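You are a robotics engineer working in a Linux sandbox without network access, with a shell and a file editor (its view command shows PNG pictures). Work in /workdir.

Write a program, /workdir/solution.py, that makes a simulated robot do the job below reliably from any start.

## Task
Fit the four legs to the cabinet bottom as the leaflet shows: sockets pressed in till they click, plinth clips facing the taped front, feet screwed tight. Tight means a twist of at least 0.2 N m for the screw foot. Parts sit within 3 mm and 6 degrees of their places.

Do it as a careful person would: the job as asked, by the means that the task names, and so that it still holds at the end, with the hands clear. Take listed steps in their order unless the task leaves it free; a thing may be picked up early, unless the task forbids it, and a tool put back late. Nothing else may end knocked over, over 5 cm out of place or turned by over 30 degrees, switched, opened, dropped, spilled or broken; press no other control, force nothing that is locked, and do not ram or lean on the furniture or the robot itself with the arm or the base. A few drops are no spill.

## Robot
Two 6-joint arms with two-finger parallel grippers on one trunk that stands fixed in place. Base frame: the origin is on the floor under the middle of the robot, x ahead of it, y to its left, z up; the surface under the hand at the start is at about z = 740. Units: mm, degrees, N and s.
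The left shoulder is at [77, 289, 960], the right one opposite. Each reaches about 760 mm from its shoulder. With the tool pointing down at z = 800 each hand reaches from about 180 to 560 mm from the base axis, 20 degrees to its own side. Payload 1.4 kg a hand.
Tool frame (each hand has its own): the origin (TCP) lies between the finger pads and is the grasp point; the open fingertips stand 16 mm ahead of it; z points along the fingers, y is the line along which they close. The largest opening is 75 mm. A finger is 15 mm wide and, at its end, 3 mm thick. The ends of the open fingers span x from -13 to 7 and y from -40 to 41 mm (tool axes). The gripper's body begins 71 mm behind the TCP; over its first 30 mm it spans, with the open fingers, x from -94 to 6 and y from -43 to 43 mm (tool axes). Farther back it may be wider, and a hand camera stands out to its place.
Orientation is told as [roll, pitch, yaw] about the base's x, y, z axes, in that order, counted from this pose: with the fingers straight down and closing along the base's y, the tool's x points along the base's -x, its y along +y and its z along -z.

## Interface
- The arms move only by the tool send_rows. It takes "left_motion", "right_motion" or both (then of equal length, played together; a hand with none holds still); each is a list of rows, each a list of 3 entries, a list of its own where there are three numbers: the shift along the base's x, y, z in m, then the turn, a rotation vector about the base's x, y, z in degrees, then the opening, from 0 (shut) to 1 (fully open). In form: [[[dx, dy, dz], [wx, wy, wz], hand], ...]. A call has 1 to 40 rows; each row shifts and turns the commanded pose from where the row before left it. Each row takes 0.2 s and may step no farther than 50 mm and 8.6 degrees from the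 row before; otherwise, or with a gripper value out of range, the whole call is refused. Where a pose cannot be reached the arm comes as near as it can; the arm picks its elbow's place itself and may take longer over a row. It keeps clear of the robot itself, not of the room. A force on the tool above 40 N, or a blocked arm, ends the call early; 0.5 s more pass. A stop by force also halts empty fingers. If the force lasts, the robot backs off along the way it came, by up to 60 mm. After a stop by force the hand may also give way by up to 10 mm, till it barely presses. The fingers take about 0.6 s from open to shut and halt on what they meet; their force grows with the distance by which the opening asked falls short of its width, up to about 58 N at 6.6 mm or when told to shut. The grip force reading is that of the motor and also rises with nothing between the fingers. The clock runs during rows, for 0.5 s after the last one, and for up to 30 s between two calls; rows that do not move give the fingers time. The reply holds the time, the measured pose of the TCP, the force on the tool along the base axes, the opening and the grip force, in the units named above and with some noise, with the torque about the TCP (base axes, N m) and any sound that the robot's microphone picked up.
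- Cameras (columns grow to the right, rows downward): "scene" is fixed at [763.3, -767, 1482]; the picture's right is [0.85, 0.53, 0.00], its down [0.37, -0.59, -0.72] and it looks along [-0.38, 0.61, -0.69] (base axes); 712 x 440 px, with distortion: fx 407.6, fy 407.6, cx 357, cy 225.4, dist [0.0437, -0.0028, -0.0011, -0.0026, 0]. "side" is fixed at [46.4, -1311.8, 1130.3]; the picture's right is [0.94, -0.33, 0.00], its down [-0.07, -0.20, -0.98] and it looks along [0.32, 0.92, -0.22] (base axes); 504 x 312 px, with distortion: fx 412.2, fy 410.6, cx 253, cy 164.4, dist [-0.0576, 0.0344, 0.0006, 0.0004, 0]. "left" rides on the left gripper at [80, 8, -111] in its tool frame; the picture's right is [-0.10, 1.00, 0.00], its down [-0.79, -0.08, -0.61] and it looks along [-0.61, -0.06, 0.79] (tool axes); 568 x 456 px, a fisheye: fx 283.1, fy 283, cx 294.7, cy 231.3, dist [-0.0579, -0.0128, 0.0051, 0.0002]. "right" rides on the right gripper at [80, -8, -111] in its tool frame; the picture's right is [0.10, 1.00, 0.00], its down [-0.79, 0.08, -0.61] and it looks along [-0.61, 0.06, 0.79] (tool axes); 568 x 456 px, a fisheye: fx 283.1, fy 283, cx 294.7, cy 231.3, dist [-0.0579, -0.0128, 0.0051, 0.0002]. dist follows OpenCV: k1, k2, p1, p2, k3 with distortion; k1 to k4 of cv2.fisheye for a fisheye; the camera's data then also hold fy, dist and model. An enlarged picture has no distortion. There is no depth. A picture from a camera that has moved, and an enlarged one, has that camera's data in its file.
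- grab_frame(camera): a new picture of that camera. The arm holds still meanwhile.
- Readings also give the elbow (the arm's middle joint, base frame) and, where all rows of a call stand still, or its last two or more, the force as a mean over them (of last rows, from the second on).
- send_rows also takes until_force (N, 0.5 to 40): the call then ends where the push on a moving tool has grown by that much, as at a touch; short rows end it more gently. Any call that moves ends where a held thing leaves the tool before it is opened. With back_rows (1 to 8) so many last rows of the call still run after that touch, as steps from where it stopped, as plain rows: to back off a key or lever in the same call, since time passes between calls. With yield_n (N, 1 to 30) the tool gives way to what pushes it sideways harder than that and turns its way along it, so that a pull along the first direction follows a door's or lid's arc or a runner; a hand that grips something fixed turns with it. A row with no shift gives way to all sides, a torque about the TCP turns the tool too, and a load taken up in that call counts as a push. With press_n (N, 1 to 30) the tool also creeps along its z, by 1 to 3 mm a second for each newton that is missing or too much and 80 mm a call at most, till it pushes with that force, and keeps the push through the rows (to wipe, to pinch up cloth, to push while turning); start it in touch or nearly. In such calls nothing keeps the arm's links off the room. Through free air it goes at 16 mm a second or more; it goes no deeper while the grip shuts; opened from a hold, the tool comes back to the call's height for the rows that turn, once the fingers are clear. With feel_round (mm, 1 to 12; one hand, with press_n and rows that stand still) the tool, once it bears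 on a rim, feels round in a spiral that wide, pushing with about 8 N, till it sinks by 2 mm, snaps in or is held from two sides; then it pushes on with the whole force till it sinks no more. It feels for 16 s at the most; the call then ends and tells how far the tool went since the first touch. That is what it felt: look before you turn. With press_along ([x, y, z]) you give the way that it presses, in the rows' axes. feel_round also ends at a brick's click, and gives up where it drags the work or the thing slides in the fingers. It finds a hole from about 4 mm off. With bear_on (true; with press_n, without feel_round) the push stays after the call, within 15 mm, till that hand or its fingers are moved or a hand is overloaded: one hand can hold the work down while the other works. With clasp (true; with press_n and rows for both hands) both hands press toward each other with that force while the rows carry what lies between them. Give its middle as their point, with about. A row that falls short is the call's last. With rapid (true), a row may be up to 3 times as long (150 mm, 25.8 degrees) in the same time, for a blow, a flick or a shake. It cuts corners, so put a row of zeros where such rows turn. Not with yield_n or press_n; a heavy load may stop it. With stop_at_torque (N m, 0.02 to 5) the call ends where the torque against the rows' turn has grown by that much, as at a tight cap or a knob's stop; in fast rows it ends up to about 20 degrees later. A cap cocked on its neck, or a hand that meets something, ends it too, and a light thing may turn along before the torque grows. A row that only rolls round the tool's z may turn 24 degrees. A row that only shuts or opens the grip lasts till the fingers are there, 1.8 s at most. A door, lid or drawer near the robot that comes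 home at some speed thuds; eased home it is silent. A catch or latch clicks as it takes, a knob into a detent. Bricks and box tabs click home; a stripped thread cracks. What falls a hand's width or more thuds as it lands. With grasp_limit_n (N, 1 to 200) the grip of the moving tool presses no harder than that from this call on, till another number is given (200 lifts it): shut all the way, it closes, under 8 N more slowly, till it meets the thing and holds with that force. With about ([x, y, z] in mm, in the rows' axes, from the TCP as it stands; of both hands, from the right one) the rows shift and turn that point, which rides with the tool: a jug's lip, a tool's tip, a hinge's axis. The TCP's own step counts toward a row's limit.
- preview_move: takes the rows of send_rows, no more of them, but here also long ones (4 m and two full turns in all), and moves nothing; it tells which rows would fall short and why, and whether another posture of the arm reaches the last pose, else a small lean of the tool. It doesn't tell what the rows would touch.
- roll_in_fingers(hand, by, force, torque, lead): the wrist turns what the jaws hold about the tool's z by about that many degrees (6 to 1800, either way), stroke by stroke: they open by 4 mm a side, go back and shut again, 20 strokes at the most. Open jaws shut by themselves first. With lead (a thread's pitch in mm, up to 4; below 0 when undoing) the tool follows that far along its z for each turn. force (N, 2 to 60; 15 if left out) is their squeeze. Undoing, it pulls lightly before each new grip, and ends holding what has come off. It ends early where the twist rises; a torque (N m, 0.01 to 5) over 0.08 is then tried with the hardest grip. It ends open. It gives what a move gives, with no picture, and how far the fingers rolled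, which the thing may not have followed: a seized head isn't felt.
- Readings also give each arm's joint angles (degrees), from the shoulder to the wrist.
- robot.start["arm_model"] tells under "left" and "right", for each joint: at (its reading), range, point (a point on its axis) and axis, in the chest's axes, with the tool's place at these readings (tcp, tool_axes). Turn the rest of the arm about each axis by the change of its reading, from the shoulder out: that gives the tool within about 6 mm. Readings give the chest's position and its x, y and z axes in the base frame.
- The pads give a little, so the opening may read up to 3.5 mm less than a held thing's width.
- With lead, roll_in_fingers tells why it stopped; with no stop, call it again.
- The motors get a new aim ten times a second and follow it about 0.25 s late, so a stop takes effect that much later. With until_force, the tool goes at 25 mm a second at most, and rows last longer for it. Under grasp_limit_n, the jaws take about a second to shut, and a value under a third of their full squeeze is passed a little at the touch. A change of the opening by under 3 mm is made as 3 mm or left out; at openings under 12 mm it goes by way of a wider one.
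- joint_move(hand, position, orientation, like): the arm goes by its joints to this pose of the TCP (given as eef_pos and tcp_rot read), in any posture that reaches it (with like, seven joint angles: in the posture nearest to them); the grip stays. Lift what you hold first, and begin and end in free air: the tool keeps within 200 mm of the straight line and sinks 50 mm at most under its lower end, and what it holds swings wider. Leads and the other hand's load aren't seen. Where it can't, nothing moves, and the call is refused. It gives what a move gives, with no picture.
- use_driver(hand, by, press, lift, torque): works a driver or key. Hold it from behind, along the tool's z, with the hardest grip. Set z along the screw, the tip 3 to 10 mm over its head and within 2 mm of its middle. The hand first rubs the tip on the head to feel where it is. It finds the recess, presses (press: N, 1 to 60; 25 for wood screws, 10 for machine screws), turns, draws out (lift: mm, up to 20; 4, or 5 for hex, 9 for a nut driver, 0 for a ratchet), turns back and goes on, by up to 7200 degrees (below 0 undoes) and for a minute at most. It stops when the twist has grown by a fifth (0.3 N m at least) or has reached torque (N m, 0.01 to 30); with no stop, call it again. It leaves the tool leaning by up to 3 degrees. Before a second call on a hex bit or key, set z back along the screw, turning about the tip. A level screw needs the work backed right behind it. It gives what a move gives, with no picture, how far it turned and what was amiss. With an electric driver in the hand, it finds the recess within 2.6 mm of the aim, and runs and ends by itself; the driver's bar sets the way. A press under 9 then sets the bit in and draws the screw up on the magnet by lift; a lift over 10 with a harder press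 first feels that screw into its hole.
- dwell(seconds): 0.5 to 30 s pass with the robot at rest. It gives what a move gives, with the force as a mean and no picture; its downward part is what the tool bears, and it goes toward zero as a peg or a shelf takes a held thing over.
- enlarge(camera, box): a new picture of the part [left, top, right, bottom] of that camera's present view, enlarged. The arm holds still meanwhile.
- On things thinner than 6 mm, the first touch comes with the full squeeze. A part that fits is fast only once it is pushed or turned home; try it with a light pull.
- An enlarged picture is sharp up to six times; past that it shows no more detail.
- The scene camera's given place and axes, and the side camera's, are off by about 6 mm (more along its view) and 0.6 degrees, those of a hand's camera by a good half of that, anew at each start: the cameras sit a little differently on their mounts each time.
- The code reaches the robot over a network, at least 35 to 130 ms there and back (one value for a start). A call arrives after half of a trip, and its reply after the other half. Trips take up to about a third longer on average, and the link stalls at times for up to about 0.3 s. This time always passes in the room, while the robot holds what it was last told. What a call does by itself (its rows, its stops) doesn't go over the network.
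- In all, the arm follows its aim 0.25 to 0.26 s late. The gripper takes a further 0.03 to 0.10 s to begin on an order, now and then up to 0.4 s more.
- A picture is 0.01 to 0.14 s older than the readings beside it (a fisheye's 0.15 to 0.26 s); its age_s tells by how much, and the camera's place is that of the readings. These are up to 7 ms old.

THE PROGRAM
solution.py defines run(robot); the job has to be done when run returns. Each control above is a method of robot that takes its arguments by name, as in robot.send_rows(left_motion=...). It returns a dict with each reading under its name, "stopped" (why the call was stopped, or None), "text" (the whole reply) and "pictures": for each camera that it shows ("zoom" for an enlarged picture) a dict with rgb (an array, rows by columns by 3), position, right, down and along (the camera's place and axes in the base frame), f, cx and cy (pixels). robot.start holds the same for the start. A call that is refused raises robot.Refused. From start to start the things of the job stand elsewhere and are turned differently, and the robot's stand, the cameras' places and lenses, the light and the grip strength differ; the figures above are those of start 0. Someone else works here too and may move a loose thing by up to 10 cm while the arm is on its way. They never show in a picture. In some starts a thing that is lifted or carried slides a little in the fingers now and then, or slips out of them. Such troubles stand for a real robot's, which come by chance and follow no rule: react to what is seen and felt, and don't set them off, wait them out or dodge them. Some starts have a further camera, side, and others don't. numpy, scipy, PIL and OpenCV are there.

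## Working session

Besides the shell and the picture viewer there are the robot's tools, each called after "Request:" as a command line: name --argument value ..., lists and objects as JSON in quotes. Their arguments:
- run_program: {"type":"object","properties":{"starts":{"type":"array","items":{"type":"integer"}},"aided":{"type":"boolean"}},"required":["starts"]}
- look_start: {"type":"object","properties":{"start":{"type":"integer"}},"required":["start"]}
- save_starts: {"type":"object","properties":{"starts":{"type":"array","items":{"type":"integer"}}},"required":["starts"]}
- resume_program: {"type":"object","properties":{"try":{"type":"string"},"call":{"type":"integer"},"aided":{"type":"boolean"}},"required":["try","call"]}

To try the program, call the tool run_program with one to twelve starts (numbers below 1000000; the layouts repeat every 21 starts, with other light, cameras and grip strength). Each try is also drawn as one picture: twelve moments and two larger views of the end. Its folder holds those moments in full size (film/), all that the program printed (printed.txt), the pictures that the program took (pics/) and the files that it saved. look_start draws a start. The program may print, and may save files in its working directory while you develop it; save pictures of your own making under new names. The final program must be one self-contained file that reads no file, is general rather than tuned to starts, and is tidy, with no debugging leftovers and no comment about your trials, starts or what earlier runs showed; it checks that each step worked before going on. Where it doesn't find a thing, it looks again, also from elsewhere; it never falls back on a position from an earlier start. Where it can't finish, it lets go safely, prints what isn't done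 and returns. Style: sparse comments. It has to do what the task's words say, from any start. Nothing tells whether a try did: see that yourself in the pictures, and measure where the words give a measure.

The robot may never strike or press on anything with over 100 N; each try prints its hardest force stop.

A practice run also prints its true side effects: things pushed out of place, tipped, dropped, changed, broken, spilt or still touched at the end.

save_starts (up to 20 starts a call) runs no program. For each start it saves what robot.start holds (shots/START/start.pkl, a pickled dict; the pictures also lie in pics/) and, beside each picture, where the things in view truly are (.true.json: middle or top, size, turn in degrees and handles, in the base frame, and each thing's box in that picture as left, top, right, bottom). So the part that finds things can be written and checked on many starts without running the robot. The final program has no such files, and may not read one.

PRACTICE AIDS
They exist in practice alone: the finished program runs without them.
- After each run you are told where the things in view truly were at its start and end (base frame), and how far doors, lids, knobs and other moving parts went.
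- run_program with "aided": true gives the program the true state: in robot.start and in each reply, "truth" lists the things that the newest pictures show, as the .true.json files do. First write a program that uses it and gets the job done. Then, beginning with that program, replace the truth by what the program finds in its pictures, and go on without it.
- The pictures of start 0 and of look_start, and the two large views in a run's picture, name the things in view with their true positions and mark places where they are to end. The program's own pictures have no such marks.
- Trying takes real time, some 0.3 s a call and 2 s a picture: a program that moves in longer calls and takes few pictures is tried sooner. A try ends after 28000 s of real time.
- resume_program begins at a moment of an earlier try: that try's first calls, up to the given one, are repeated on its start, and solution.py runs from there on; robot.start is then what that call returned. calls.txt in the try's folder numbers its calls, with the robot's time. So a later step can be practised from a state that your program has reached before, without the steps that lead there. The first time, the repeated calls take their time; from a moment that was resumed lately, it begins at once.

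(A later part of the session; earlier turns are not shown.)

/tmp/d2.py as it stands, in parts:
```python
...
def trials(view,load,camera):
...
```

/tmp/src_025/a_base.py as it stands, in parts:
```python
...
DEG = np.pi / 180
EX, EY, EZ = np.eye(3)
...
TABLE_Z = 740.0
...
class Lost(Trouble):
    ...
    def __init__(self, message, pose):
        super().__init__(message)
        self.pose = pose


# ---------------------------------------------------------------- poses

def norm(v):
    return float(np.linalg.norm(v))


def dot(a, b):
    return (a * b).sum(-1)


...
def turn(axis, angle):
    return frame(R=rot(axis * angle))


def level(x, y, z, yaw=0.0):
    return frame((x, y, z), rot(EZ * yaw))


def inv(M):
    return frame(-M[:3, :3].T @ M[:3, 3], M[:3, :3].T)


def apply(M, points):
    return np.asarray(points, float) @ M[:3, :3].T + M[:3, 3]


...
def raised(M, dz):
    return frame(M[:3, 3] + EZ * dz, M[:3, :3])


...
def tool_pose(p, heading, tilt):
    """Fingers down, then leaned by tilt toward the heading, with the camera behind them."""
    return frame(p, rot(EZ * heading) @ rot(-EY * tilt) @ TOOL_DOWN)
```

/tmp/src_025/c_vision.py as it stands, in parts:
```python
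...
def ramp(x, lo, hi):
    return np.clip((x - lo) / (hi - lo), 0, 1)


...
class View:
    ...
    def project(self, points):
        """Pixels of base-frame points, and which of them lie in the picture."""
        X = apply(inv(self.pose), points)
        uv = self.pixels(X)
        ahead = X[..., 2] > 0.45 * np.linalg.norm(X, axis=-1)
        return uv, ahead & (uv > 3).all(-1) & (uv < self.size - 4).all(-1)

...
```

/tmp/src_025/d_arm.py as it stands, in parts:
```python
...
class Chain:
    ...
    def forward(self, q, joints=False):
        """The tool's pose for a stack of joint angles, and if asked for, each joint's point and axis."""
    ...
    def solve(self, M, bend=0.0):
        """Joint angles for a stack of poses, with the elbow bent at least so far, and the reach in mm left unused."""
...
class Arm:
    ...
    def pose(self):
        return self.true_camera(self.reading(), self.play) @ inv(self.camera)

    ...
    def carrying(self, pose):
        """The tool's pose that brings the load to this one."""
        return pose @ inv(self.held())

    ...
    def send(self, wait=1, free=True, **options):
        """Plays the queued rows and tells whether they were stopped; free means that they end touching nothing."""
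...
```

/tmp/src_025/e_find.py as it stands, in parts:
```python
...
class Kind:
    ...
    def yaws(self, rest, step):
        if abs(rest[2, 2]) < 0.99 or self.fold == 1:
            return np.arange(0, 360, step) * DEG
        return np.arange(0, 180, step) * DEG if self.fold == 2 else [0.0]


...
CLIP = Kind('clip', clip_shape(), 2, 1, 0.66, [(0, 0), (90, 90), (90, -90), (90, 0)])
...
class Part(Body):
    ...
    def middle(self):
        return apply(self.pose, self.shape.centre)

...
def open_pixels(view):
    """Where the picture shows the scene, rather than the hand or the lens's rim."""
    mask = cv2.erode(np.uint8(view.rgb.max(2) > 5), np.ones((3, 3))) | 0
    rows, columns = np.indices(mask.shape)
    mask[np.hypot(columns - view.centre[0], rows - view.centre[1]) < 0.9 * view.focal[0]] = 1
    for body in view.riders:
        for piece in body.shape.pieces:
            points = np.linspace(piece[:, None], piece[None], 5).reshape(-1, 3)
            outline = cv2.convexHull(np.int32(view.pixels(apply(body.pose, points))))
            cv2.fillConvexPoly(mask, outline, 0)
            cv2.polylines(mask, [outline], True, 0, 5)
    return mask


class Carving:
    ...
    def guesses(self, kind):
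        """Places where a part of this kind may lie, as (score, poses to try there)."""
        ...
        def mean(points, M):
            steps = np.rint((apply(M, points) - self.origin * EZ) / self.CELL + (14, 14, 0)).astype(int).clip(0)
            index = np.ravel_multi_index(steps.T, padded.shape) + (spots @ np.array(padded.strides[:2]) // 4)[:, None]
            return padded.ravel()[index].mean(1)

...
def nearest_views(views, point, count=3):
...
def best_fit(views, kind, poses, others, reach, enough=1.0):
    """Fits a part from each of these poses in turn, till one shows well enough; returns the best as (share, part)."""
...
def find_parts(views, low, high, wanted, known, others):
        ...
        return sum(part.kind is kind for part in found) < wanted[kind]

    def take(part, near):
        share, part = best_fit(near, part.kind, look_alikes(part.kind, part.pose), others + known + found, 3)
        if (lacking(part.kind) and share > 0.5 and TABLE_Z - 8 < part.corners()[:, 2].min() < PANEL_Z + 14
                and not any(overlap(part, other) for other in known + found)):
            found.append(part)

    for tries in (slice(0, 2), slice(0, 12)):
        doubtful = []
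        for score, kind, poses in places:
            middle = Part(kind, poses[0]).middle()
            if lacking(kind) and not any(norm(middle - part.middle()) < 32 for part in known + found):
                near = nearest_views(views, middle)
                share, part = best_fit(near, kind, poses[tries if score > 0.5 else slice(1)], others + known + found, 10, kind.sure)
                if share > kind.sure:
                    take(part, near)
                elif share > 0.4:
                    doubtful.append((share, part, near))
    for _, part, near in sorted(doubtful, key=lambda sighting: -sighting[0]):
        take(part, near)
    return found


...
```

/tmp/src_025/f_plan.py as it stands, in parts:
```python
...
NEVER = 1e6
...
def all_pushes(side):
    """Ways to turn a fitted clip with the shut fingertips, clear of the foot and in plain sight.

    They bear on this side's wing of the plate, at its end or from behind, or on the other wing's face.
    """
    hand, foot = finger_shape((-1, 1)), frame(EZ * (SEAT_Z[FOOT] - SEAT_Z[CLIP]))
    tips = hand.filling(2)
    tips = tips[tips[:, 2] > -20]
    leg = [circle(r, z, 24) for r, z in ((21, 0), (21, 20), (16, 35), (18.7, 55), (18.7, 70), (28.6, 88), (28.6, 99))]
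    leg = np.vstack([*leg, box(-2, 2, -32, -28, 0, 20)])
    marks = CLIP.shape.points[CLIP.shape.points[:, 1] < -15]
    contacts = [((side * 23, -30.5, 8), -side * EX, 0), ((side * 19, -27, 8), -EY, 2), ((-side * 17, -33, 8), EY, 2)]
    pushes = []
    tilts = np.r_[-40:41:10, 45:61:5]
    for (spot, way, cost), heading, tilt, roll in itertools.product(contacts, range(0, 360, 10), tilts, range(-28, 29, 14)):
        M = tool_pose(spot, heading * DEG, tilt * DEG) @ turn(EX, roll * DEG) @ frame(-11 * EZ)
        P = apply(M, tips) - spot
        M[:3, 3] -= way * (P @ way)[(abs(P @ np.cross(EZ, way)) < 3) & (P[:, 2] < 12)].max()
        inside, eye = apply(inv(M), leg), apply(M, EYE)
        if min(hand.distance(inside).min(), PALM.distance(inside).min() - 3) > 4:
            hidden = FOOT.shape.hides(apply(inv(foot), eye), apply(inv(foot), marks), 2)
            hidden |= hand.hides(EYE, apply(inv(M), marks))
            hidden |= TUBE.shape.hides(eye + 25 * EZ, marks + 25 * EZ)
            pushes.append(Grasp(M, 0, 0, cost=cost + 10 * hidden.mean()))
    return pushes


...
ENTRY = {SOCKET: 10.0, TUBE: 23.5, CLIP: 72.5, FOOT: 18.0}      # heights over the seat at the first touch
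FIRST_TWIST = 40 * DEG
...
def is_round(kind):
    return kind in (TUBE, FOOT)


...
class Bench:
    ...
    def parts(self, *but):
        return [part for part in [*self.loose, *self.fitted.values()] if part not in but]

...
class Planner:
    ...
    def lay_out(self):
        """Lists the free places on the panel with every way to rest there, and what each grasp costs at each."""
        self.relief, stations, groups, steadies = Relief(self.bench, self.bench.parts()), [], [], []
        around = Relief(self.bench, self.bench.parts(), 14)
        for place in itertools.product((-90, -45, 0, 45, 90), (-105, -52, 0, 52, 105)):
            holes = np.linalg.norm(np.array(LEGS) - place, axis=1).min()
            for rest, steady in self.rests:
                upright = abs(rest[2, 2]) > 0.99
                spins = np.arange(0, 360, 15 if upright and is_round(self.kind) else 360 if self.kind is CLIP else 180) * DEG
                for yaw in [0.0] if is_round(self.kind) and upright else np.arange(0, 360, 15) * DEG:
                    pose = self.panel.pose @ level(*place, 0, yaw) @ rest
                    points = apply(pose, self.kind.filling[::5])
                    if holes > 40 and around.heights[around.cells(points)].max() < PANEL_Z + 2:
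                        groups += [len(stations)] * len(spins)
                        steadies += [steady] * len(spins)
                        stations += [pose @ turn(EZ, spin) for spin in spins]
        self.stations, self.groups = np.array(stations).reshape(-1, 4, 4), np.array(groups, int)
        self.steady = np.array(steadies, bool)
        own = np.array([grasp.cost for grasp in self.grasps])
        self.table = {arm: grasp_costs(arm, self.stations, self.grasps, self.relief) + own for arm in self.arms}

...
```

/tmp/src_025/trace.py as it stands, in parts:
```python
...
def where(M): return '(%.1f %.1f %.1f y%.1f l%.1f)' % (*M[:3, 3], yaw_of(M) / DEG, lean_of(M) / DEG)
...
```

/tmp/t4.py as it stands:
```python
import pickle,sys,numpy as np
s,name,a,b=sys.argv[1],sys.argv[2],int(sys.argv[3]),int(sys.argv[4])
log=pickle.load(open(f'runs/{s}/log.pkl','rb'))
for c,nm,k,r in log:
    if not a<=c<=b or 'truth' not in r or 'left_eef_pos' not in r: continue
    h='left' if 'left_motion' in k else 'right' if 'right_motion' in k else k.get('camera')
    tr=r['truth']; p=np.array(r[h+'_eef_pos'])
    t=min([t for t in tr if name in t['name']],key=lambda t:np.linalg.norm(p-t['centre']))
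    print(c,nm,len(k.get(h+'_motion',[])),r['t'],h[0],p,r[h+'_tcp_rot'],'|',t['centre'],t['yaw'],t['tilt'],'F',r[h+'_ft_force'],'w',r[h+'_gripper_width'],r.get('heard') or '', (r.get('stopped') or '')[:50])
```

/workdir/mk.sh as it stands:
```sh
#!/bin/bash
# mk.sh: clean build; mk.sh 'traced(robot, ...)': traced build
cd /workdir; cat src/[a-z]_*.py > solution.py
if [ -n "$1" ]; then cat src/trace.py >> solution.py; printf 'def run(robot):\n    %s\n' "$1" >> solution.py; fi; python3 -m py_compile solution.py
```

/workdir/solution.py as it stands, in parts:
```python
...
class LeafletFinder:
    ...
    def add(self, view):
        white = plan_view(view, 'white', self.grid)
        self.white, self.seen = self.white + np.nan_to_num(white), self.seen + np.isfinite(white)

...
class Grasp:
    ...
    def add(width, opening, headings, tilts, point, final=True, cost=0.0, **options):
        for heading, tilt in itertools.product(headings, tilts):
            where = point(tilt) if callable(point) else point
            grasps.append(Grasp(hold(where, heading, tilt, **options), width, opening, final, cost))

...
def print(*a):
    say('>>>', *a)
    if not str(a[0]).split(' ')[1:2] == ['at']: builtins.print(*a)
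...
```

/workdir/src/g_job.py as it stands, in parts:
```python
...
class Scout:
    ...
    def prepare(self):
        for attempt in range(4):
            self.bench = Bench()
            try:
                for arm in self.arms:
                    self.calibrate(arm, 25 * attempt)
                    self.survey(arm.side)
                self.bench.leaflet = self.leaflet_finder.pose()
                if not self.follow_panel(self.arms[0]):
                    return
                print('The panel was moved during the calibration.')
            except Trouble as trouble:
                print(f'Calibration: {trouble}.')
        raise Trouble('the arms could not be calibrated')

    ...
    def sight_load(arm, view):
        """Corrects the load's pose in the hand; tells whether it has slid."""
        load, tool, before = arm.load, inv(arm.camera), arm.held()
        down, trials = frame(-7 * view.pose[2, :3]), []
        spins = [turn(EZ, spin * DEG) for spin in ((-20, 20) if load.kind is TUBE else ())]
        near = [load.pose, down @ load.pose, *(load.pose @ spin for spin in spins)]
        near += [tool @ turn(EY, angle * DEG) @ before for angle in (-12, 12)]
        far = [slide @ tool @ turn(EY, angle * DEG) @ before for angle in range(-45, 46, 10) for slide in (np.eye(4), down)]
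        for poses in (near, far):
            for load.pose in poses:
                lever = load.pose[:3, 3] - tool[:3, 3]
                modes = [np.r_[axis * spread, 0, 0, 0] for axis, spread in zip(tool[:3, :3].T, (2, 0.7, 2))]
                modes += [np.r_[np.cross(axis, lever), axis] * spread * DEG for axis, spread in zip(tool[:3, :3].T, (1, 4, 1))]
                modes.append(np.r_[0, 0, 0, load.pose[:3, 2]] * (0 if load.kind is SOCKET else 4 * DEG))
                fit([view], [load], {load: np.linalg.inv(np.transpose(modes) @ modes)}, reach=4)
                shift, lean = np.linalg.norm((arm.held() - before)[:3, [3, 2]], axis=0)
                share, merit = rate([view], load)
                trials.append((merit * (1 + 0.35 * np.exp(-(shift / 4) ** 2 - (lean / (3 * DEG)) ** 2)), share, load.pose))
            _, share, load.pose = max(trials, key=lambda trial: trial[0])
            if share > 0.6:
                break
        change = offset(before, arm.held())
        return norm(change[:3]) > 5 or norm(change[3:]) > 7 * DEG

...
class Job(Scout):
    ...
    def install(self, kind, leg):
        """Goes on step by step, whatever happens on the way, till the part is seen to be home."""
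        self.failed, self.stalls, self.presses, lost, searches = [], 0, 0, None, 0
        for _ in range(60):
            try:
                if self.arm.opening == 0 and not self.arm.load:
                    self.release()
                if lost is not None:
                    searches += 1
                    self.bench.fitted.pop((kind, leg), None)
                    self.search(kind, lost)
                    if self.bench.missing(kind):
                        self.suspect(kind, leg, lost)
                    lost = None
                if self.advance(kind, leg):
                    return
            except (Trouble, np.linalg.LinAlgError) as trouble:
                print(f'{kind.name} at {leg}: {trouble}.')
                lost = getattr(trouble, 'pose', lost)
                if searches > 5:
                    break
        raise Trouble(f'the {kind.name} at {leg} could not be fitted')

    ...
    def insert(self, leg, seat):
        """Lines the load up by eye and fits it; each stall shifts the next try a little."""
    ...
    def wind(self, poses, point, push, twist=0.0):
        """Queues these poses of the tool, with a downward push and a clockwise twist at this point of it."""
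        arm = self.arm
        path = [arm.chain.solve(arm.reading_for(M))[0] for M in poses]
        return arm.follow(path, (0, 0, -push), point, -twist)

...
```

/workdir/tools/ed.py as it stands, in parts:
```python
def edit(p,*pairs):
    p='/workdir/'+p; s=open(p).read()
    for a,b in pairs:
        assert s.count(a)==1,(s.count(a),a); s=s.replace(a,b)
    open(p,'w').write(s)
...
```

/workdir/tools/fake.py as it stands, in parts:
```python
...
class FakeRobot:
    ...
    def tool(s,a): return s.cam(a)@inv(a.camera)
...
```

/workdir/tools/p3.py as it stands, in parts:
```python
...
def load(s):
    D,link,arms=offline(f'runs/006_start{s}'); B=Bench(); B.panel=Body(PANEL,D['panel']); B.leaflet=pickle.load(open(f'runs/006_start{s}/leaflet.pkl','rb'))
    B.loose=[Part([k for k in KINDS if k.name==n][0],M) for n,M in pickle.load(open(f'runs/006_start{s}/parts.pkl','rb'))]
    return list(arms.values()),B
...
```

```bash
cd /workdir && grep -n -B14 -A14 "grasp missed" runs/025_start55/dev.txt | cut -c1-220; python3 /tmp/t4.py 025_start55 foot 456 466 | cut -c1-260
```

```text
346- 440 1088  choose (648.3 -315.7 758.6 y29.9 l70.6) r(682 -309 770 h11 t39 r0 room43) w57 cpu 0.8
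347- 443 1094  reach True [-0.2  0.7 -0.3  0.  -0.1  0.2]
348- 444 1096  squeeze True F[-2.9  0.2  0.2] T-0.02 w55.5
349- 445 1098  dest (False, np.True_, '(516.6 -64.6 776.0 y99.1 l73.8)', 'r(523 -31 782 h80 t36 r0 room62)') cpu 0.7
350- 447 1103  load True [ 12.5   1.1  20.5   3.4 -11.8   0.4] 0.73 TRUE d[-4.7  9.4 -1.2] y-72.0 t66
351- 447 1103 >>> foot at (92, -104): it lies differently in the fingers.
352- 447 1103  dest (False, np.True_, '(516.6 -64.6 776.0 y96.0 l73.8)', 'r(523 -27 799 h81 t24 r-0 room23)') cpu 0.6
353- 449 1107  load False [-0.4  0.1  0.5  1.9  1.4 -0.1] 0.78 TRUE d[-5.5  7.8 -0.6] y-55.0 t78
354- 453 1112  release (111.2 -0.0 18.8 y-164.2 l73.8) F[2.6 1.  3.6] T-0.02 w54.8
355- 454 1115  choose (516.6 -64.6 776.0 y96.0 l73.8) l(523 -28 789 h80 t-39 r0 room15) w57 cpu 0.1
356- 457 1125  loose [ 0.3  0.2  1.3 -1.6  0.6  0.6] 0.84 TRUE d[-5.4  6.4 -0.8] y-57.0 t75
357- 457 1125  choose (516.9 -64.4 777.3 y96.8 l75.5) l(523 -27 789 h81 t-40 r0 room18) w57 cpu 0.1
358- 462 1133  reach False [ 5.6 -3.   9.2 -0.7 -2.  -0.2]
359- 462 1133  release None F[ 1.1 -0.6  2.8] T0.03 w74.7
360: 463 1136 >>> foot at (92, -104): the grasp missed.
361- 463 1136  choose (516.9 -64.4 777.3 y96.8 l75.5) l(522 -28 789 h77 t-30 r-15 room28) w57 cpu 0.1
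362- 465 1139  loose [-0.9 -0.4  0.2 -0.  -0.  -0.2] 0.80 TRUE d[-4.6  6.8 -0.9] y-57.0 t75
363- 465 1139  choose (516.1 -64.8 777.4 y96.6 l75.5) l(522 -28 789 h77 t-30 r-15 room28) w57 cpu 0.1
364- 467 1144  reach True [-2.8 -0.7 -1.8  0.   0.4 -0.3]
365- 468 1145  squeeze True F[0.7 0.5 0.7] T-0.01 w56.6
366- 469 1147  dest (True, True, '(417.5 -27.9 840.0 y20.1 l0.0)', 'l(416 -28 876 h-11 t45 r0 room110)') cpu 0.0
367- 471 1151  load False [ 0.2 -0.8  0.7  1.7 -1.4 -0.4] 0.83 TRUE d[-4.1 13.7  0.2] y-167.0 t2
368- 471 1151  seat [-2.8  2.  -0.1  0.   0.   0. ] 0.81 [-2.2  1.8 -0.1 -0.1 -0.3  0.2]
369- 477 1159  sink True [ 0.7 -1.3 24.  -0.3 -0.3 -0. ] -> [ 0.3 -0.2 16.2 -0.1 -0.3 -0. ] calls 1 F[-0.3 -0.2  4. ] T0.00 w56.6
370- 478 1161  release (90.3 -107.8 96.9 y79.9 l0.1) F[ 0.3 -0.3  3.7] T0.05 w56.6
371- 480 1165  fitted True [-3.8  1.5 16.5  0.1  0.3 -1. ] 0.78 TRUE d[-3.7 14.4 -0.5] y154.0 t0
372- 480 1165  stroke l(416 -30 880 h55 t10 r0 room22) span 190
373- 482 1169  fitted True [-3.   2.8 15.9 -0.5  0.3  4.6] 0.87 TRUE d[-4.5 12.9  0.1] y154.0 t0
374- 487 1176  reach True [-1.6 -0.1 -2.9  0.1  1.  -0. ]
456 send_rows 22 1125.3 l [515.8 -18.9 852.9] [2.8, 41.1, 81.8] | [515.0, -37.0, 782.0] -57.0 75 F [-4.0, 0.3, 0.8] w 74.7  
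458 send_rows 3 1126.8 l [520.3 -18.4 858.5] [1.5, 43.2, 81.0] | [515.0, -37.0, 782.0] -57.0 75 F [0.6, -0.6, -0.3] w 74.7  
459 send_rows 3 1128.0 l [521.6 -16.9 863.7] [0.9, 43.3, 80.6] | [515.0, -37.0, 782.0] -57.0 75 F [-0.6, -1.1, -1.2] w 74.7  
460 send_rows 11 1130.7 l [523.6 -21.9 806.4] [-0.5, 43.2, 79.3] | [515.0, -37.0, 782.0] -57.0 75 F [-1.3, 0.6, 1.9] w 74.7  
461 send_rows 3 1131.9 l [524.5 -21.7 806.4] [-0.4, 43.3, 79.8] | [515.0, -37.0, 782.0] -57.0 75 F [-0.1, 0.3, 0.7] w 74.7  
462 send_rows 3 1133.1 l [525.3 -21.4 806.3] [-1.0, 43.6, 79.0] | [515.0, -37.0, 782.0] -57.0 75 F [1.1, -0.6, 2.8] w 74.7  
463 send_rows 11 1135.8 l [514.4 -14.3 837.9] [4.1, 42.6, 82.4] | [515.0, -37.0, 782.0] -57.0 75 F [0.6, -0.5, -1.6] w 74.7  
464 send_rows 14 1139.4 l [517.6 -18.8 861.1] [-16.0, 32.3, 68.1] | [515.0, -37.0, 782.0] -57.0 75 F [0.1, 0.5, 1.2] w 74.7  
466 send_rows 3 1140.8 l [519.  -19.4 862.8] [-16.4, 32.2, 68.0] | [515.0, -37.0, 782.0] -57.0 75 F [-1.3, 0.8, 0.0] w 74.7  
```

```bash
cd /workdir && ./mk.sh && wc solution.py && awk 'length>120{print FILENAME": "FNR": "length}' src/[a-z]_*.py | wc -l; awk 'length>120{print FILENAME": "FNR": "$0}' src/[a-z]_*.py; python3 - <<'E'
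import re,collections,ast
s=open('solution.py').read()
words=collections.Counter(re.findall(r'[A-Za-z_]\w*',s))
t=ast.parse(s)
names=set()
for n in ast.walk(t):
    if isinstance(n,(ast.FunctionDef,ast.ClassDef)): names.add(n.name)
    if isinstance(n,ast.Name) and isinstance(n.ctx,ast.Store): names.add(n.id)
    if isinstance(n,ast.Attribute) and isinstance(n.ctx,ast.Store): names.add(n.attr)
    if isinstance(n,ast.arg): names.add(n.arg)
print([n for n in names if words[n]<2])
for f in ast.walk(t):
    if isinstance(f,ast.FunctionDef):
        st={n.id for n in ast.walk(f) if isinstance(n,ast.Name) and isinstance(n.ctx,ast.Store)}|{a.arg for a in f.args.args}
        ld={n.id for n in ast.walk(f) if isinstance(n,ast.Name) and isinstance(n.ctx,ast.Load)}
        if st-ld-{'_','self'}: print(f.name,st-ld-{'_','self'})
stored={n.attr for n in ast.walk(t) if isinstance(n,ast.Attribute) and isinstance(n.ctx,ast.Store)}
loaded={n.attr for n in ast.walk(t) if isinstance(n,ast.Attribute) and isinstance(n.ctx,ast.Load)}
print(stored-loaded)
E
```

```text
  2336  14008 113821 solution.py
27
src/c_vision.py: 33:         self.wood = float(np.percentile(green[wood], 70)) if wood.mean() > 0.03 else 0.65 * float(np.percentile(green, 85))
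src/c_vision.py: 71:             return ramp(warm + 0.17 * np.minimum(light, 1), 0.37, 0.26) * ramp(warm, -0.3, -0.2) * ramp(light, 0.02, 0.08)
src/c_vision.py: 118:         self.uv, ahead, aside = view.project(apply(M, np.array([P, P + 0.1 * shape.tangents[index], P + 0.1 * outward])))[0]
src/c_vision.py: 144:                 gate[self.shiny] = np.maximum(gate, np.where(self.outer[:, None], 0.6, 0.6 * np.maximum(inside, outside)))[self.shiny]
src/c_vision.py: 148:         self.strength = peak * gate * contrast / (1 + contrast) * (0.7 + 0.3 * size / (size.max(1, keepdims=True) + 1e-6))
src/d_arm.py: 13:                         *((x, y, z) for x, z in ((70, -120), (90, -102), (106, -124), (85, -139)) for y in (-23, 0, 23)),
src/d_arm.py: 43:         self.signs = np.sign(np.diag(self.solve(np.array([self.forward(self.rest + 0.01 * e) for e in np.eye(6)]))[0] - at_rest))
src/d_arm.py: 74:         angles = np.stack([swing, lift, elbow, pitch - lift - elbow, np.arcsin(np.clip(dot(z, across), -1, 1)), roll], -1)
src/d_arm.py: 357:             step = np.r_[np.linalg.solve(J[:3, :3], miss), 0, 0, 0] if straight else np.linalg.solve(J, np.r_[miss, twist])
src/d_arm.py: 469:         M = tool_pose(p, rng.uniform(-130, 130) * DEG, rng.uniform(-25, 55) * DEG) @ turn(EX, rng.uniform(-12, 12) * DEG)
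src/e_find.py: 96:             tables.append(np.array([[mean(inner, M) - 0.6 * mean(outer, M) for M in (level(0, 0, z, yaw) for z in heights)]
src/e_find.py: 159:     places = sorted([(score, kind, poses) for kind in wanted if wanted[kind] > 0 for score, poses in carving.guesses(kind)],
src/e_find.py: 177:                 share, part = best_fit(near, kind, poses[tries if score > 0.5 else slice(1)], others + known + found, 10, kind.sure)
src/f_plan.py: 85:     for (spot, way, cost), heading, tilt, roll in itertools.product(contacts, range(0, 360, 10), tilts, range(-28, 29, 14)):
src/f_plan.py: 138:         return [part for part in self.parts() if (abs(apply(inv(self.panel.pose), part.middle())[:2]) < (132, 150)).all()]
src/f_plan.py: 160:         poses = [raised(seat, ENTRY[kind] * height) @ spin for height in (0, 0.5, 1) for spin in spins[:8 if kind is CLIP else 1]]
src/f_plan.py: 175:     GRID = np.stack(np.meshgrid(np.arange(-60, 960, CELL), np.arange(-810, 810, CELL), indexing='ij'), -1).astype(np.float32)
src/f_plan.py: 187:             heights = np.where(abs(aside) < 216, np.maximum(heights, np.minimum(TABLE_Z + 1.8 * (ahead + 6), 1010)), heights)
src/f_plan.py: 274:                 spins = np.arange(0, 360, 15 if upright and is_round(self.kind) else 360 if self.kind is CLIP else 180) * DEG
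src/f_plan.py: 320:             options = [(arm, cost, i, grasp, min(fitting, by_station[arm][i])) for arm, cost, i, grasp, fitting in options]
src/f_plan.py: 369:             options += [(cost + push.cost, arm, push, start) for cost, push, start in zip(costs, pushes, starts) if cost < NEVER]
src/g_job.py: 210:         """Looks at a part on its leg and corrects its pose; tells whether it shows there, or clearly within so many mm."""
src/g_job.py: 233:         far = [slide @ tool @ turn(EY, angle * DEG) @ before for angle in range(-45, 46, 10) for slide in (np.eye(4), down)]
src/g_job.py: 238:                 modes += [np.r_[np.cross(axis, lever), axis] * spread * DEG for axis, spread in zip(tool[:3, :3].T, (1, 4, 1))]
src/g_job.py: 243:                 trials.append((merit * (1 + 0.35 * np.exp(-(shift / 4) ** 2 - (lean / (3 * DEG)) ** 2)), share, load.pose))
src/g_job.py: 356:         return 4 * sum(norm(M[:3, 3] - tool[:3, 3]) < 25 and norm(M[:3, :3] - tool[:3, :3]) < 0.4 for M in self.failed) ** 2
src/g_job.py: 523:             self.wind([arm.carrying(start @ turn(EZ, -FIRST_TWIST * i / 7)) for i in range(1, 8)], tip, 4).send(free=False)
[]
set()
```

```bash
cd /workdir && python3 - <<'E'
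import sys; sys.path.insert(0,'tools')
from ed import *
edit('src/c_vision.py',
("        self.wood = float(np.percentile(green[wood], 70)) if wood.mean() > 0.03 else 0.65 * float(np.percentile(green, 85))\n",
 "        self.wood = float(np.percentile(green[wood], 70) if wood.mean() > 0.03 else 0.65 * np.percentile(green, 85))\n"),
("            return ramp(warm + 0.17 * np.minimum(light, 1), 0.37, 0.26) * ramp(warm, -0.3, -0.2) * ramp(light, 0.02, 0.08)\n",
 "            plain = ramp(warm + 0.17 * np.minimum(light, 1), 0.37, 0.26) * ramp(warm, -0.3, -0.2)\n            return plain * ramp(light, 0.02, 0.08)\n"),
("        self.uv, ahead, aside = view.project(apply(M, np.array([P, P + 0.1 * shape.tangents[index], P + 0.1 * outward])))[0]\n",
 "        probes = np.array([P, P + 0.1 * shape.tangents[index], P + 0.1 * outward])\n        self.uv, ahead, aside = view.project(apply(M, probes))[0]\n"),
("                gate[self.shiny] = np.maximum(gate, np.where(self.outer[:, None], 0.6, 0.6 * np.maximum(inside, outside)))[self.shiny]\n",
 "                least = np.where(self.outer[:, None], 0.6, 0.6 * np.maximum(inside, outside))\n                gate[self.shiny] = np.maximum(gate, least)[self.shiny]\n"),
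("        self.strength = peak * gate * contrast / (1 + contrast) * (0.7 + 0.3 * size / (size.max(1, keepdims=True) + 1e-6))\n",
 "        rank = size / (size.max(1, keepdims=True) + 1e-6)\n        self.strength = peak * gate * contrast / (1 + contrast) * (0.7 + 0.3 * rank)\n"),
)
edit('src/d_arm.py',
("                        *((x, y, z) for x, z in ((70, -120), (90, -102), (106, -124), (85, -139)) for y in (-23, 0, 23)),\n",
 "                        *((x, y, z) for x, z in ((70, -120), (90, -102), (106, -124), (85, -139))\n                          for y in (-23, 0, 23)),\n"),
("        self.signs = np.sign(np.diag(self.solve(np.array([self.forward(self.rest + 0.01 * e) for e in np.eye(6)]))[0] - at_rest))\n",
 "        self.signs = np.sign(np.diag(self.solve(self.forward(self.rest + 0.01 * np.eye(6)))[0] - at_rest))\n"),
("        angles = np.stack([swing, lift, elbow, pitch - lift - elbow, np.arcsin(np.clip(dot(z, across), -1, 1)), roll], -1)\n",
 "        yaw = np.arcsin(np.clip(dot(z, across), -1, 1))\n        angles = np.stack([swing, lift, elbow, pitch - lift - elbow, yaw, roll], -1)\n"),
("            step = np.r_[np.linalg.solve(J[:3, :3], miss), 0, 0, 0] if straight else np.linalg.solve(J, np.r_[miss, twist])\n",
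 "            used, step = 3 if straight else 6, np.zeros(6)\n            step[:used] = np.linalg.solve(J[:used, :used], np.r_[miss, twist][:used])\n"),
("        M = tool_pose(p, rng.uniform(-130, 130) * DEG, rng.uniform(-25, 55) * DEG) @ turn(EX, rng.uniform(-12, 12) * DEG)\n",
 "        heading, tilt, roll = rng.uniform((-130, -25, -12), (130, 55, 12)) * DEG\n        M = tool_pose(p, heading, tilt) @ turn(EX, roll)\n"),
)
edit('src/e_find.py',
("""            tables.append(np.array([[mean(inner, M) - 0.6 * mean(outer, M) for M in (level(0, 0, z, yaw) for z in heights)]
                                    for yaw in kind.yaws(rest, 20)]))
""","""            poses = [[level(0, 0, z, yaw) for z in heights] for yaw in kind.yaws(rest, 20)]
            tables.append(np.array([[mean(inner, M) - 0.6 * mean(outer, M) for M in row] for row in poses]))
"""),
("""    places = sorted([(score, kind, poses) for kind in wanted if wanted[kind] > 0 for score, poses in carving.guesses(kind)],
                    key=lambda place: -place[0])
""","""    places = [(score, kind, poses) for kind in wanted if wanted[kind] > 0 for score, poses in carving.guesses(kind)]
    places.sort(key=lambda place: -place[0])
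"""),
("""                near = nearest_views(views, middle)
                share, part = best_fit(near, kind, poses[tries if score > 0.5 else slice(1)], others + known + found, 10, kind.sure)
""","""                near, starts = nearest_views(views, middle), poses[:tries if score > 0.5 else 1]
                share, part = best_fit(near, kind, starts, others + known + found, 10, kind.sure)
"""),
("    for tries in (slice(0, 2), slice(0, 12)):","    for tries in (2, 12):"),
("np.ones((3, 3))) | 0\n","np.ones((3, 3)))\n"),
)
edit('src/f_plan.py',
("""    tilts = np.r_[-40:41:10, 45:61:5]
    for (spot, way, cost), heading, tilt, roll in itertools.product(contacts, range(0, 360, 10), tilts, range(-28, 29, 14)):
""","""    headings, tilts, rolls = range(0, 360, 10), np.r_[-40:41:10, 45:61:5], range(-28, 29, 14)
    for (spot, way, cost), heading, tilt, roll in itertools.product(contacts, headings, tilts, rolls):
"""),
("        return [part for part in self.parts() if (abs(apply(inv(self.panel.pose), part.middle())[:2]) < (132, 150)).all()]\n",
 "        back = inv(self.panel.pose)\n        return [part for part in self.parts() if (abs(apply(back, part.middle())[:2]) < (132, 150)).all()]\n"),
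("        poses = [raised(seat, ENTRY[kind] * height) @ spin for height in (0, 0.5, 1) for spin in spins[:8 if kind is CLIP else 1]]\n",
 "        poses = [raised(seat, ENTRY[kind] * height) @ spin for height in (0, 0.5, 1)\n                 for spin in spins[:8 if kind is CLIP else 1]]\n"),
("    GRID = np.stack(np.meshgrid(np.arange(-60, 960, CELL), np.arange(-810, 810, CELL), indexing='ij'), -1).astype(np.float32)\n",
 "    GRID = np.float32(np.stack(np.meshgrid(np.arange(-60, 960, CELL), np.arange(-810, 810, CELL), indexing='ij'), -1))\n"),
("            heights = np.where(abs(aside) < 216, np.maximum(heights, np.minimum(TABLE_Z + 1.8 * (ahead + 6), 1010)), heights)\n",
 "            slope = np.minimum(TABLE_Z + 1.8 * (ahead + 6), 1010)\n            heights = np.where(abs(aside) < 216, np.maximum(heights, slope), heights)\n"),
("""                upright = abs(rest[2, 2]) > 0.99
                spins = np.arange(0, 360, 15 if upright and is_round(self.kind) else 360 if self.kind is CLIP else 180) * DEG
                for yaw in [0.0] if is_round(self.kind) and upright else np.arange(0, 360, 15) * DEG:
""","""                on_end = is_round(self.kind) and abs(rest[2, 2]) > 0.99
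                spins = np.arange(0, 360, 15 if on_end else 360 if self.kind is CLIP else 180) * DEG
                for yaw in [0.0] if on_end else np.arange(0, 360, 15) * DEG:
"""),
("            options = [(arm, cost, i, grasp, min(fitting, by_station[arm][i])) for arm, cost, i, grasp, fitting in options]\n",
 "            options = [(arm, cost, i, grasp, min(fitting, by_station[arm][i]))\n                       for arm, cost, i, grasp, fitting in options]\n"),
("            options += [(cost + push.cost, arm, push, start) for cost, push, start in zip(costs, pushes, starts) if cost < NEVER]\n",
 "            options += [(cost + push.cost, arm, push, start)\n                        for cost, push, start in zip(costs, pushes, starts) if cost < NEVER]\n"),
)
edit('src/g_job.py',
('"""Looks at a part on its leg and corrects its pose; tells whether it shows there, or clearly within so many mm."""',
 '"""Corrects the pose of a part on its leg; tells whether it shows there, or clearly within so many mm."""'),
("        far = [slide @ tool @ turn(EY, angle * DEG) @ before for angle in range(-45, 46, 10) for slide in (np.eye(4), down)]\n",
 "        far = [slide @ tool @ turn(EY, angle * DEG) @ before for angle in range(-45, 46, 10)\n               for slide in (np.eye(4), down)]\n"),
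("""                lever = load.pose[:3, 3] - tool[:3, 3]
                modes = [np.r_[axis * spread, 0, 0, 0] for axis, spread in zip(tool[:3, :3].T, (2, 0.7, 2))]
                modes += [np.r_[np.cross(axis, lever), axis] * spread * DEG for axis, spread in zip(tool[:3, :3].T, (1, 4, 1))]
""","""                lever, axes = load.pose[:3, 3] - tool[:3, 3], tool[:3, :3].T
                modes = [np.r_[axis * spread, 0, 0, 0] for axis, spread in zip(axes, (2, 0.7, 2))]
                modes += [np.r_[np.cross(axis, lever), axis] * spread * DEG for axis, spread in zip(axes, (1, 4, 1))]
"""),
("                trials.append((merit * (1 + 0.35 * np.exp(-(shift / 4) ** 2 - (lean / (3 * DEG)) ** 2)), share, load.pose))\n",
 "                unmoved = np.exp(-(shift / 4) ** 2 - (lean / (3 * DEG)) ** 2)\n                trials.append((merit * (1 + 0.35 * unmoved), share, load.pose))\n"),
("        return 4 * sum(norm(M[:3, 3] - tool[:3, 3]) < 25 and norm(M[:3, :3] - tool[:3, :3]) < 0.4 for M in self.failed) ** 2\n",
 "        alike = sum(norm(M[:3, 3] - tool[:3, 3]) < 25 and norm(M[:3, :3] - tool[:3, :3]) < 0.4 for M in self.failed)\n        return 4 * alike ** 2\n"),
("            self.wind([arm.carrying(start @ turn(EZ, -FIRST_TWIST * i / 7)) for i in range(1, 8)], tip, 4).send(free=False)\n",
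 "            path = [arm.carrying(start @ turn(EZ, -FIRST_TWIST * i / 7)) for i in range(1, 8)]\n            self.wind(path, tip, 4).send(free=False)\n"),
("            except (Trouble, np.linalg.LinAlgError) as trouble:\n                print(f'{kind.name} at","            except SETBACKS as trouble:\n                print(f'{kind.name} at"),
("            except (Trouble, np.linalg.LinAlgError) as trouble:\n                print(f'clip at","            except SETBACKS as trouble:\n                print(f'clip at"),
("            except Trouble as trouble:\n                print(f'Calibration","            except SETBACKS as trouble:\n                print(f'Calibration"),
("        except (Trouble, np.linalg.LinAlgError) as trouble:\n            print(f'Giving up","        except Exception as trouble:\n            print(f'Giving up"),
)
edit('src/a_base.py',
("        self.pose = pose\n\n\n# ----","        self.pose = pose\n\n\nSETBACKS = (Trouble, ValueError)        # a fit that has nothing to go by raises the latter\n\n\n# ----"))
E
./mk.sh; awk 'length>120{print FILENAME": "FNR": "$0}' src/[a-z]_*.py; python3 - <<'E'
import numpy as np
a=np.random.default_rng(0); b=np.random.default_rng(0)
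print([a.uniform(-130,130),a.uniform(-25,55),a.uniform(-12,12)], b.uniform((-130,-25,-12),(130,55,12)))
E
sed -n 1,60p tools/fake.py | cut -c1-200 | head -70
```

```text
[35.61003870357811, -3.417062898890375, -11.016635425531327] [ 35.6100387   -3.4170629  -11.01663543]
"""A crude stand-in robot: ray-cast pictures, kinematic arms, floors under held parts."""
import os,sys,copy
os.environ.setdefault('OMP_NUM_THREADS','1'); os.environ.setdefault('OPENBLAS_NUM_THREADS','1')
exec(open('/workdir/tools/dev.py').read())
cv2.setNumThreads(1)
COL={'black':(34,34,36),'grey':(105,108,112),'orange':(230,110,25),'white':(235,235,235),None:(20,20,20)}
class Refused(Exception): pass
SHUT=finger_shape((-1,1))
def cast(shape,eye,rays):
    t=rays@(shape.centre-eye); near=np.flatnonzero((np.linalg.norm(eye+rays*t[:,None]-shape.centre,axis=1)<shape.radius)&(t>-shape.radius))
    T=np.full(len(near),1e9,np.float32); N=np.zeros((len(near),3),np.float32); R=rays[near].astype(np.float32)
    for a,b in zip(shape.firsts,shape.firsts[1:]+[len(shape.planes)]):
        P=shape.planes[a:b].astype(np.float32); s=R@P[:,:3].T+1e-9; tt=-(P[:,:3]@eye+P[:,3]).astype(np.float32)/s
        e=np.where(s<0,tt,-1e9); k=e.argmax(1); e=e.max(1); l=np.where(s>0,tt,1e9).min(1); hit=(e<l)&(e>1)&(e<T); T[hit]=e[hit]; N[hit]=P[k[hit],:3]
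    return near,T,N
class FakeRobot:
    Refused=Refused
    def __init__(s,n,events=()):
        D,link,s.model=offline(f'runs/006_start{n}'); s.start=dict(D['start']); s.t=0; s.calls=0; s.pics=0; s.events=dict(events); s.lifts=0; s.warned={}
        s.panel=Body(PANEL,D['panel']); s.leaflet=pickle.load(open(f'runs/006_start{n}/leaflet.pkl','rb'))
        s.parts=[Part([k for k in KINDS if k.name==k0][0],M) for k0,M in pickle.load(open(f'runs/006_start{n}/parts.pkl','rb'))]
        for p in s.parts: p.leg=None; p.snapped=False; p.screw=0; p.ground=(p.middle(),p.corners()[:,2].min())
        s.A={}
        for h,a in s.model.items():
            a.cmd=a.now=a.reading(); a.w=75; a.part=None; a.tw=0; s.A[h]=a
            v=link.whole[h]; uv=np.stack(np.meshgrid(np.arange(568.),np.arange(456.)),-1).reshape(-1,1,2)
            u=(uv[:,0]-v.centre)/v.focal; r=np.linalg.norm(u,axis=1); th=np.linspace(0,1.5,500); k=v.dist
            ang=np.interp(r,th*(1+th**2*(k[0]+th**2*(k[1]+th**2*(k[2]+th**2*k[3])))),th); a.rays=np.c_[unit(u)*np.sin(ang)[:,None],np.cos(ang)]; a.view=v
        s.rng=np.random.default_rng(1); s.heard=None
    def cam(s,a): return a.true_camera(a.now,a.play)
    def tool(s,a): return s.cam(a)@inv(a.camera)
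    def reply(s,stopped=None):
        r=dict(stopped=stopped,text='',t=s.t); s.calls+=1
        if s.heard: r['heard']=s.heard; s.heard=None
        for h,a in s.A.items():
            r[h+'_eef_pos']=a.now[:3,3].round(1); r[h+'_tcp_rot']=Rotation.from_matrix(a.now[:3,:3]@TOOL_DOWN).as_euler('xyz',degrees=True).round(1)
            r[h+'_gripper_width']=a.w; r[h+'_ft_torque']=[0,0,a.tw]; r[h+'_ft_force']=[0,0,0]
        return r
    def render(s,a,rays,size):
        C=s.cam(a); eye=C[:3,3]; R=rays@C[:3,:3].T; T=np.where(R[:,2]<-.01,(TABLE_Z-eye[2])/np.minimum(R[:,2],-.01),1e5); rgb=np.tile(np.float32([185,140,90]),(len(R),1))
        L=inv(s.leaflet); e=apply(L,eye); r=R@L[:3,:3].T; t=(1.8*e[0]-e[2])/(r[:,2]-1.8*r[:,0]+1e-9); X=e+r*t[:,None]; hit=(t>0)&(t<T)&(abs(X[:,1])<210)&(X[:,2]<260); T[hit]=t[hit]; rgb[hit]=225
        tool=s.tool(a)
        for b in [s.panel]+s.parts+[Body(FINGERS[k],tool@frame((0,k*a.w/2,0))) for k in(-1,1)]+[Body(PALM,tool)]:
            B=inv(b.pose); e=apply(B,eye); r=R@B[:3,:3].T; i,t,N=cast(b.shape,e,r); hit=t<T[i]; i,t,N=i[hit],t[hit],N[hit]; T[i]=t; N=N@b.pose[:3,:3].T
            c=np.float32(COL[b.shape.colour])*(0.68+0.4*(N@unit((.35,.25,.9))))[:,None]
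            if b is s.panel:
                X=e+r[i]*t[:,None]; c[(abs(X[:,0])<50)&(abs(X[:,1]+132)<12)]=(235,225,40); c[np.hypot(abs(X[:,0])-92,abs(abs(X[:,1])-104)-16)<4]=(70,55,40)
            rgb[i]=c
        s.pics+=1; im=cv2.GaussianBlur(rgb.reshape(*size,3),(0,0),.7); return np.uint8((im+s.rng.normal(0,1.5,im.shape)).clip(0,255))
    def grab_frame(s,camera):
        a=s.A[camera]; r=s.reply(); r['pictures']={camera:dict(s.start['pictures'][camera],rgb=s.render(a,a.rays,(456,568)))}; return r
    def enlarge(s,camera,box):
        a=s.A[camera]; l,t,r,b=box; assert 0<=l<r<=568 and 0<=t<b<=456,box
        G=a.rays.reshape(456,568,3)[t:b+1,l:r+1].reshape(-1,3); u=G[:,:2]/G[:,2:]; f=400/np.ptp(u,axis=0).max(); c=200-f*(u.min(0)+u.max(0))/2
        uv=np.stack(np.meshgrid(np.arange(400.),np.arange(400.)),-1).reshape(-1,2)
        return dict(stopped=None,text='',pictures={'zoom':dict(f=f,cx=c[0],cy=c[1],rgb=s.render(a,unit(np.c_[(uv-c)/f,np.ones(len(uv))]),(400,400)))})
    def warn(s,key,*m):
        if s.t-s.warned.get(key,-99)>8: print('  !! t%.0f'%s.t,key,*m)
        s.warned[key]=s.t
    def floor(s,p,push):
```

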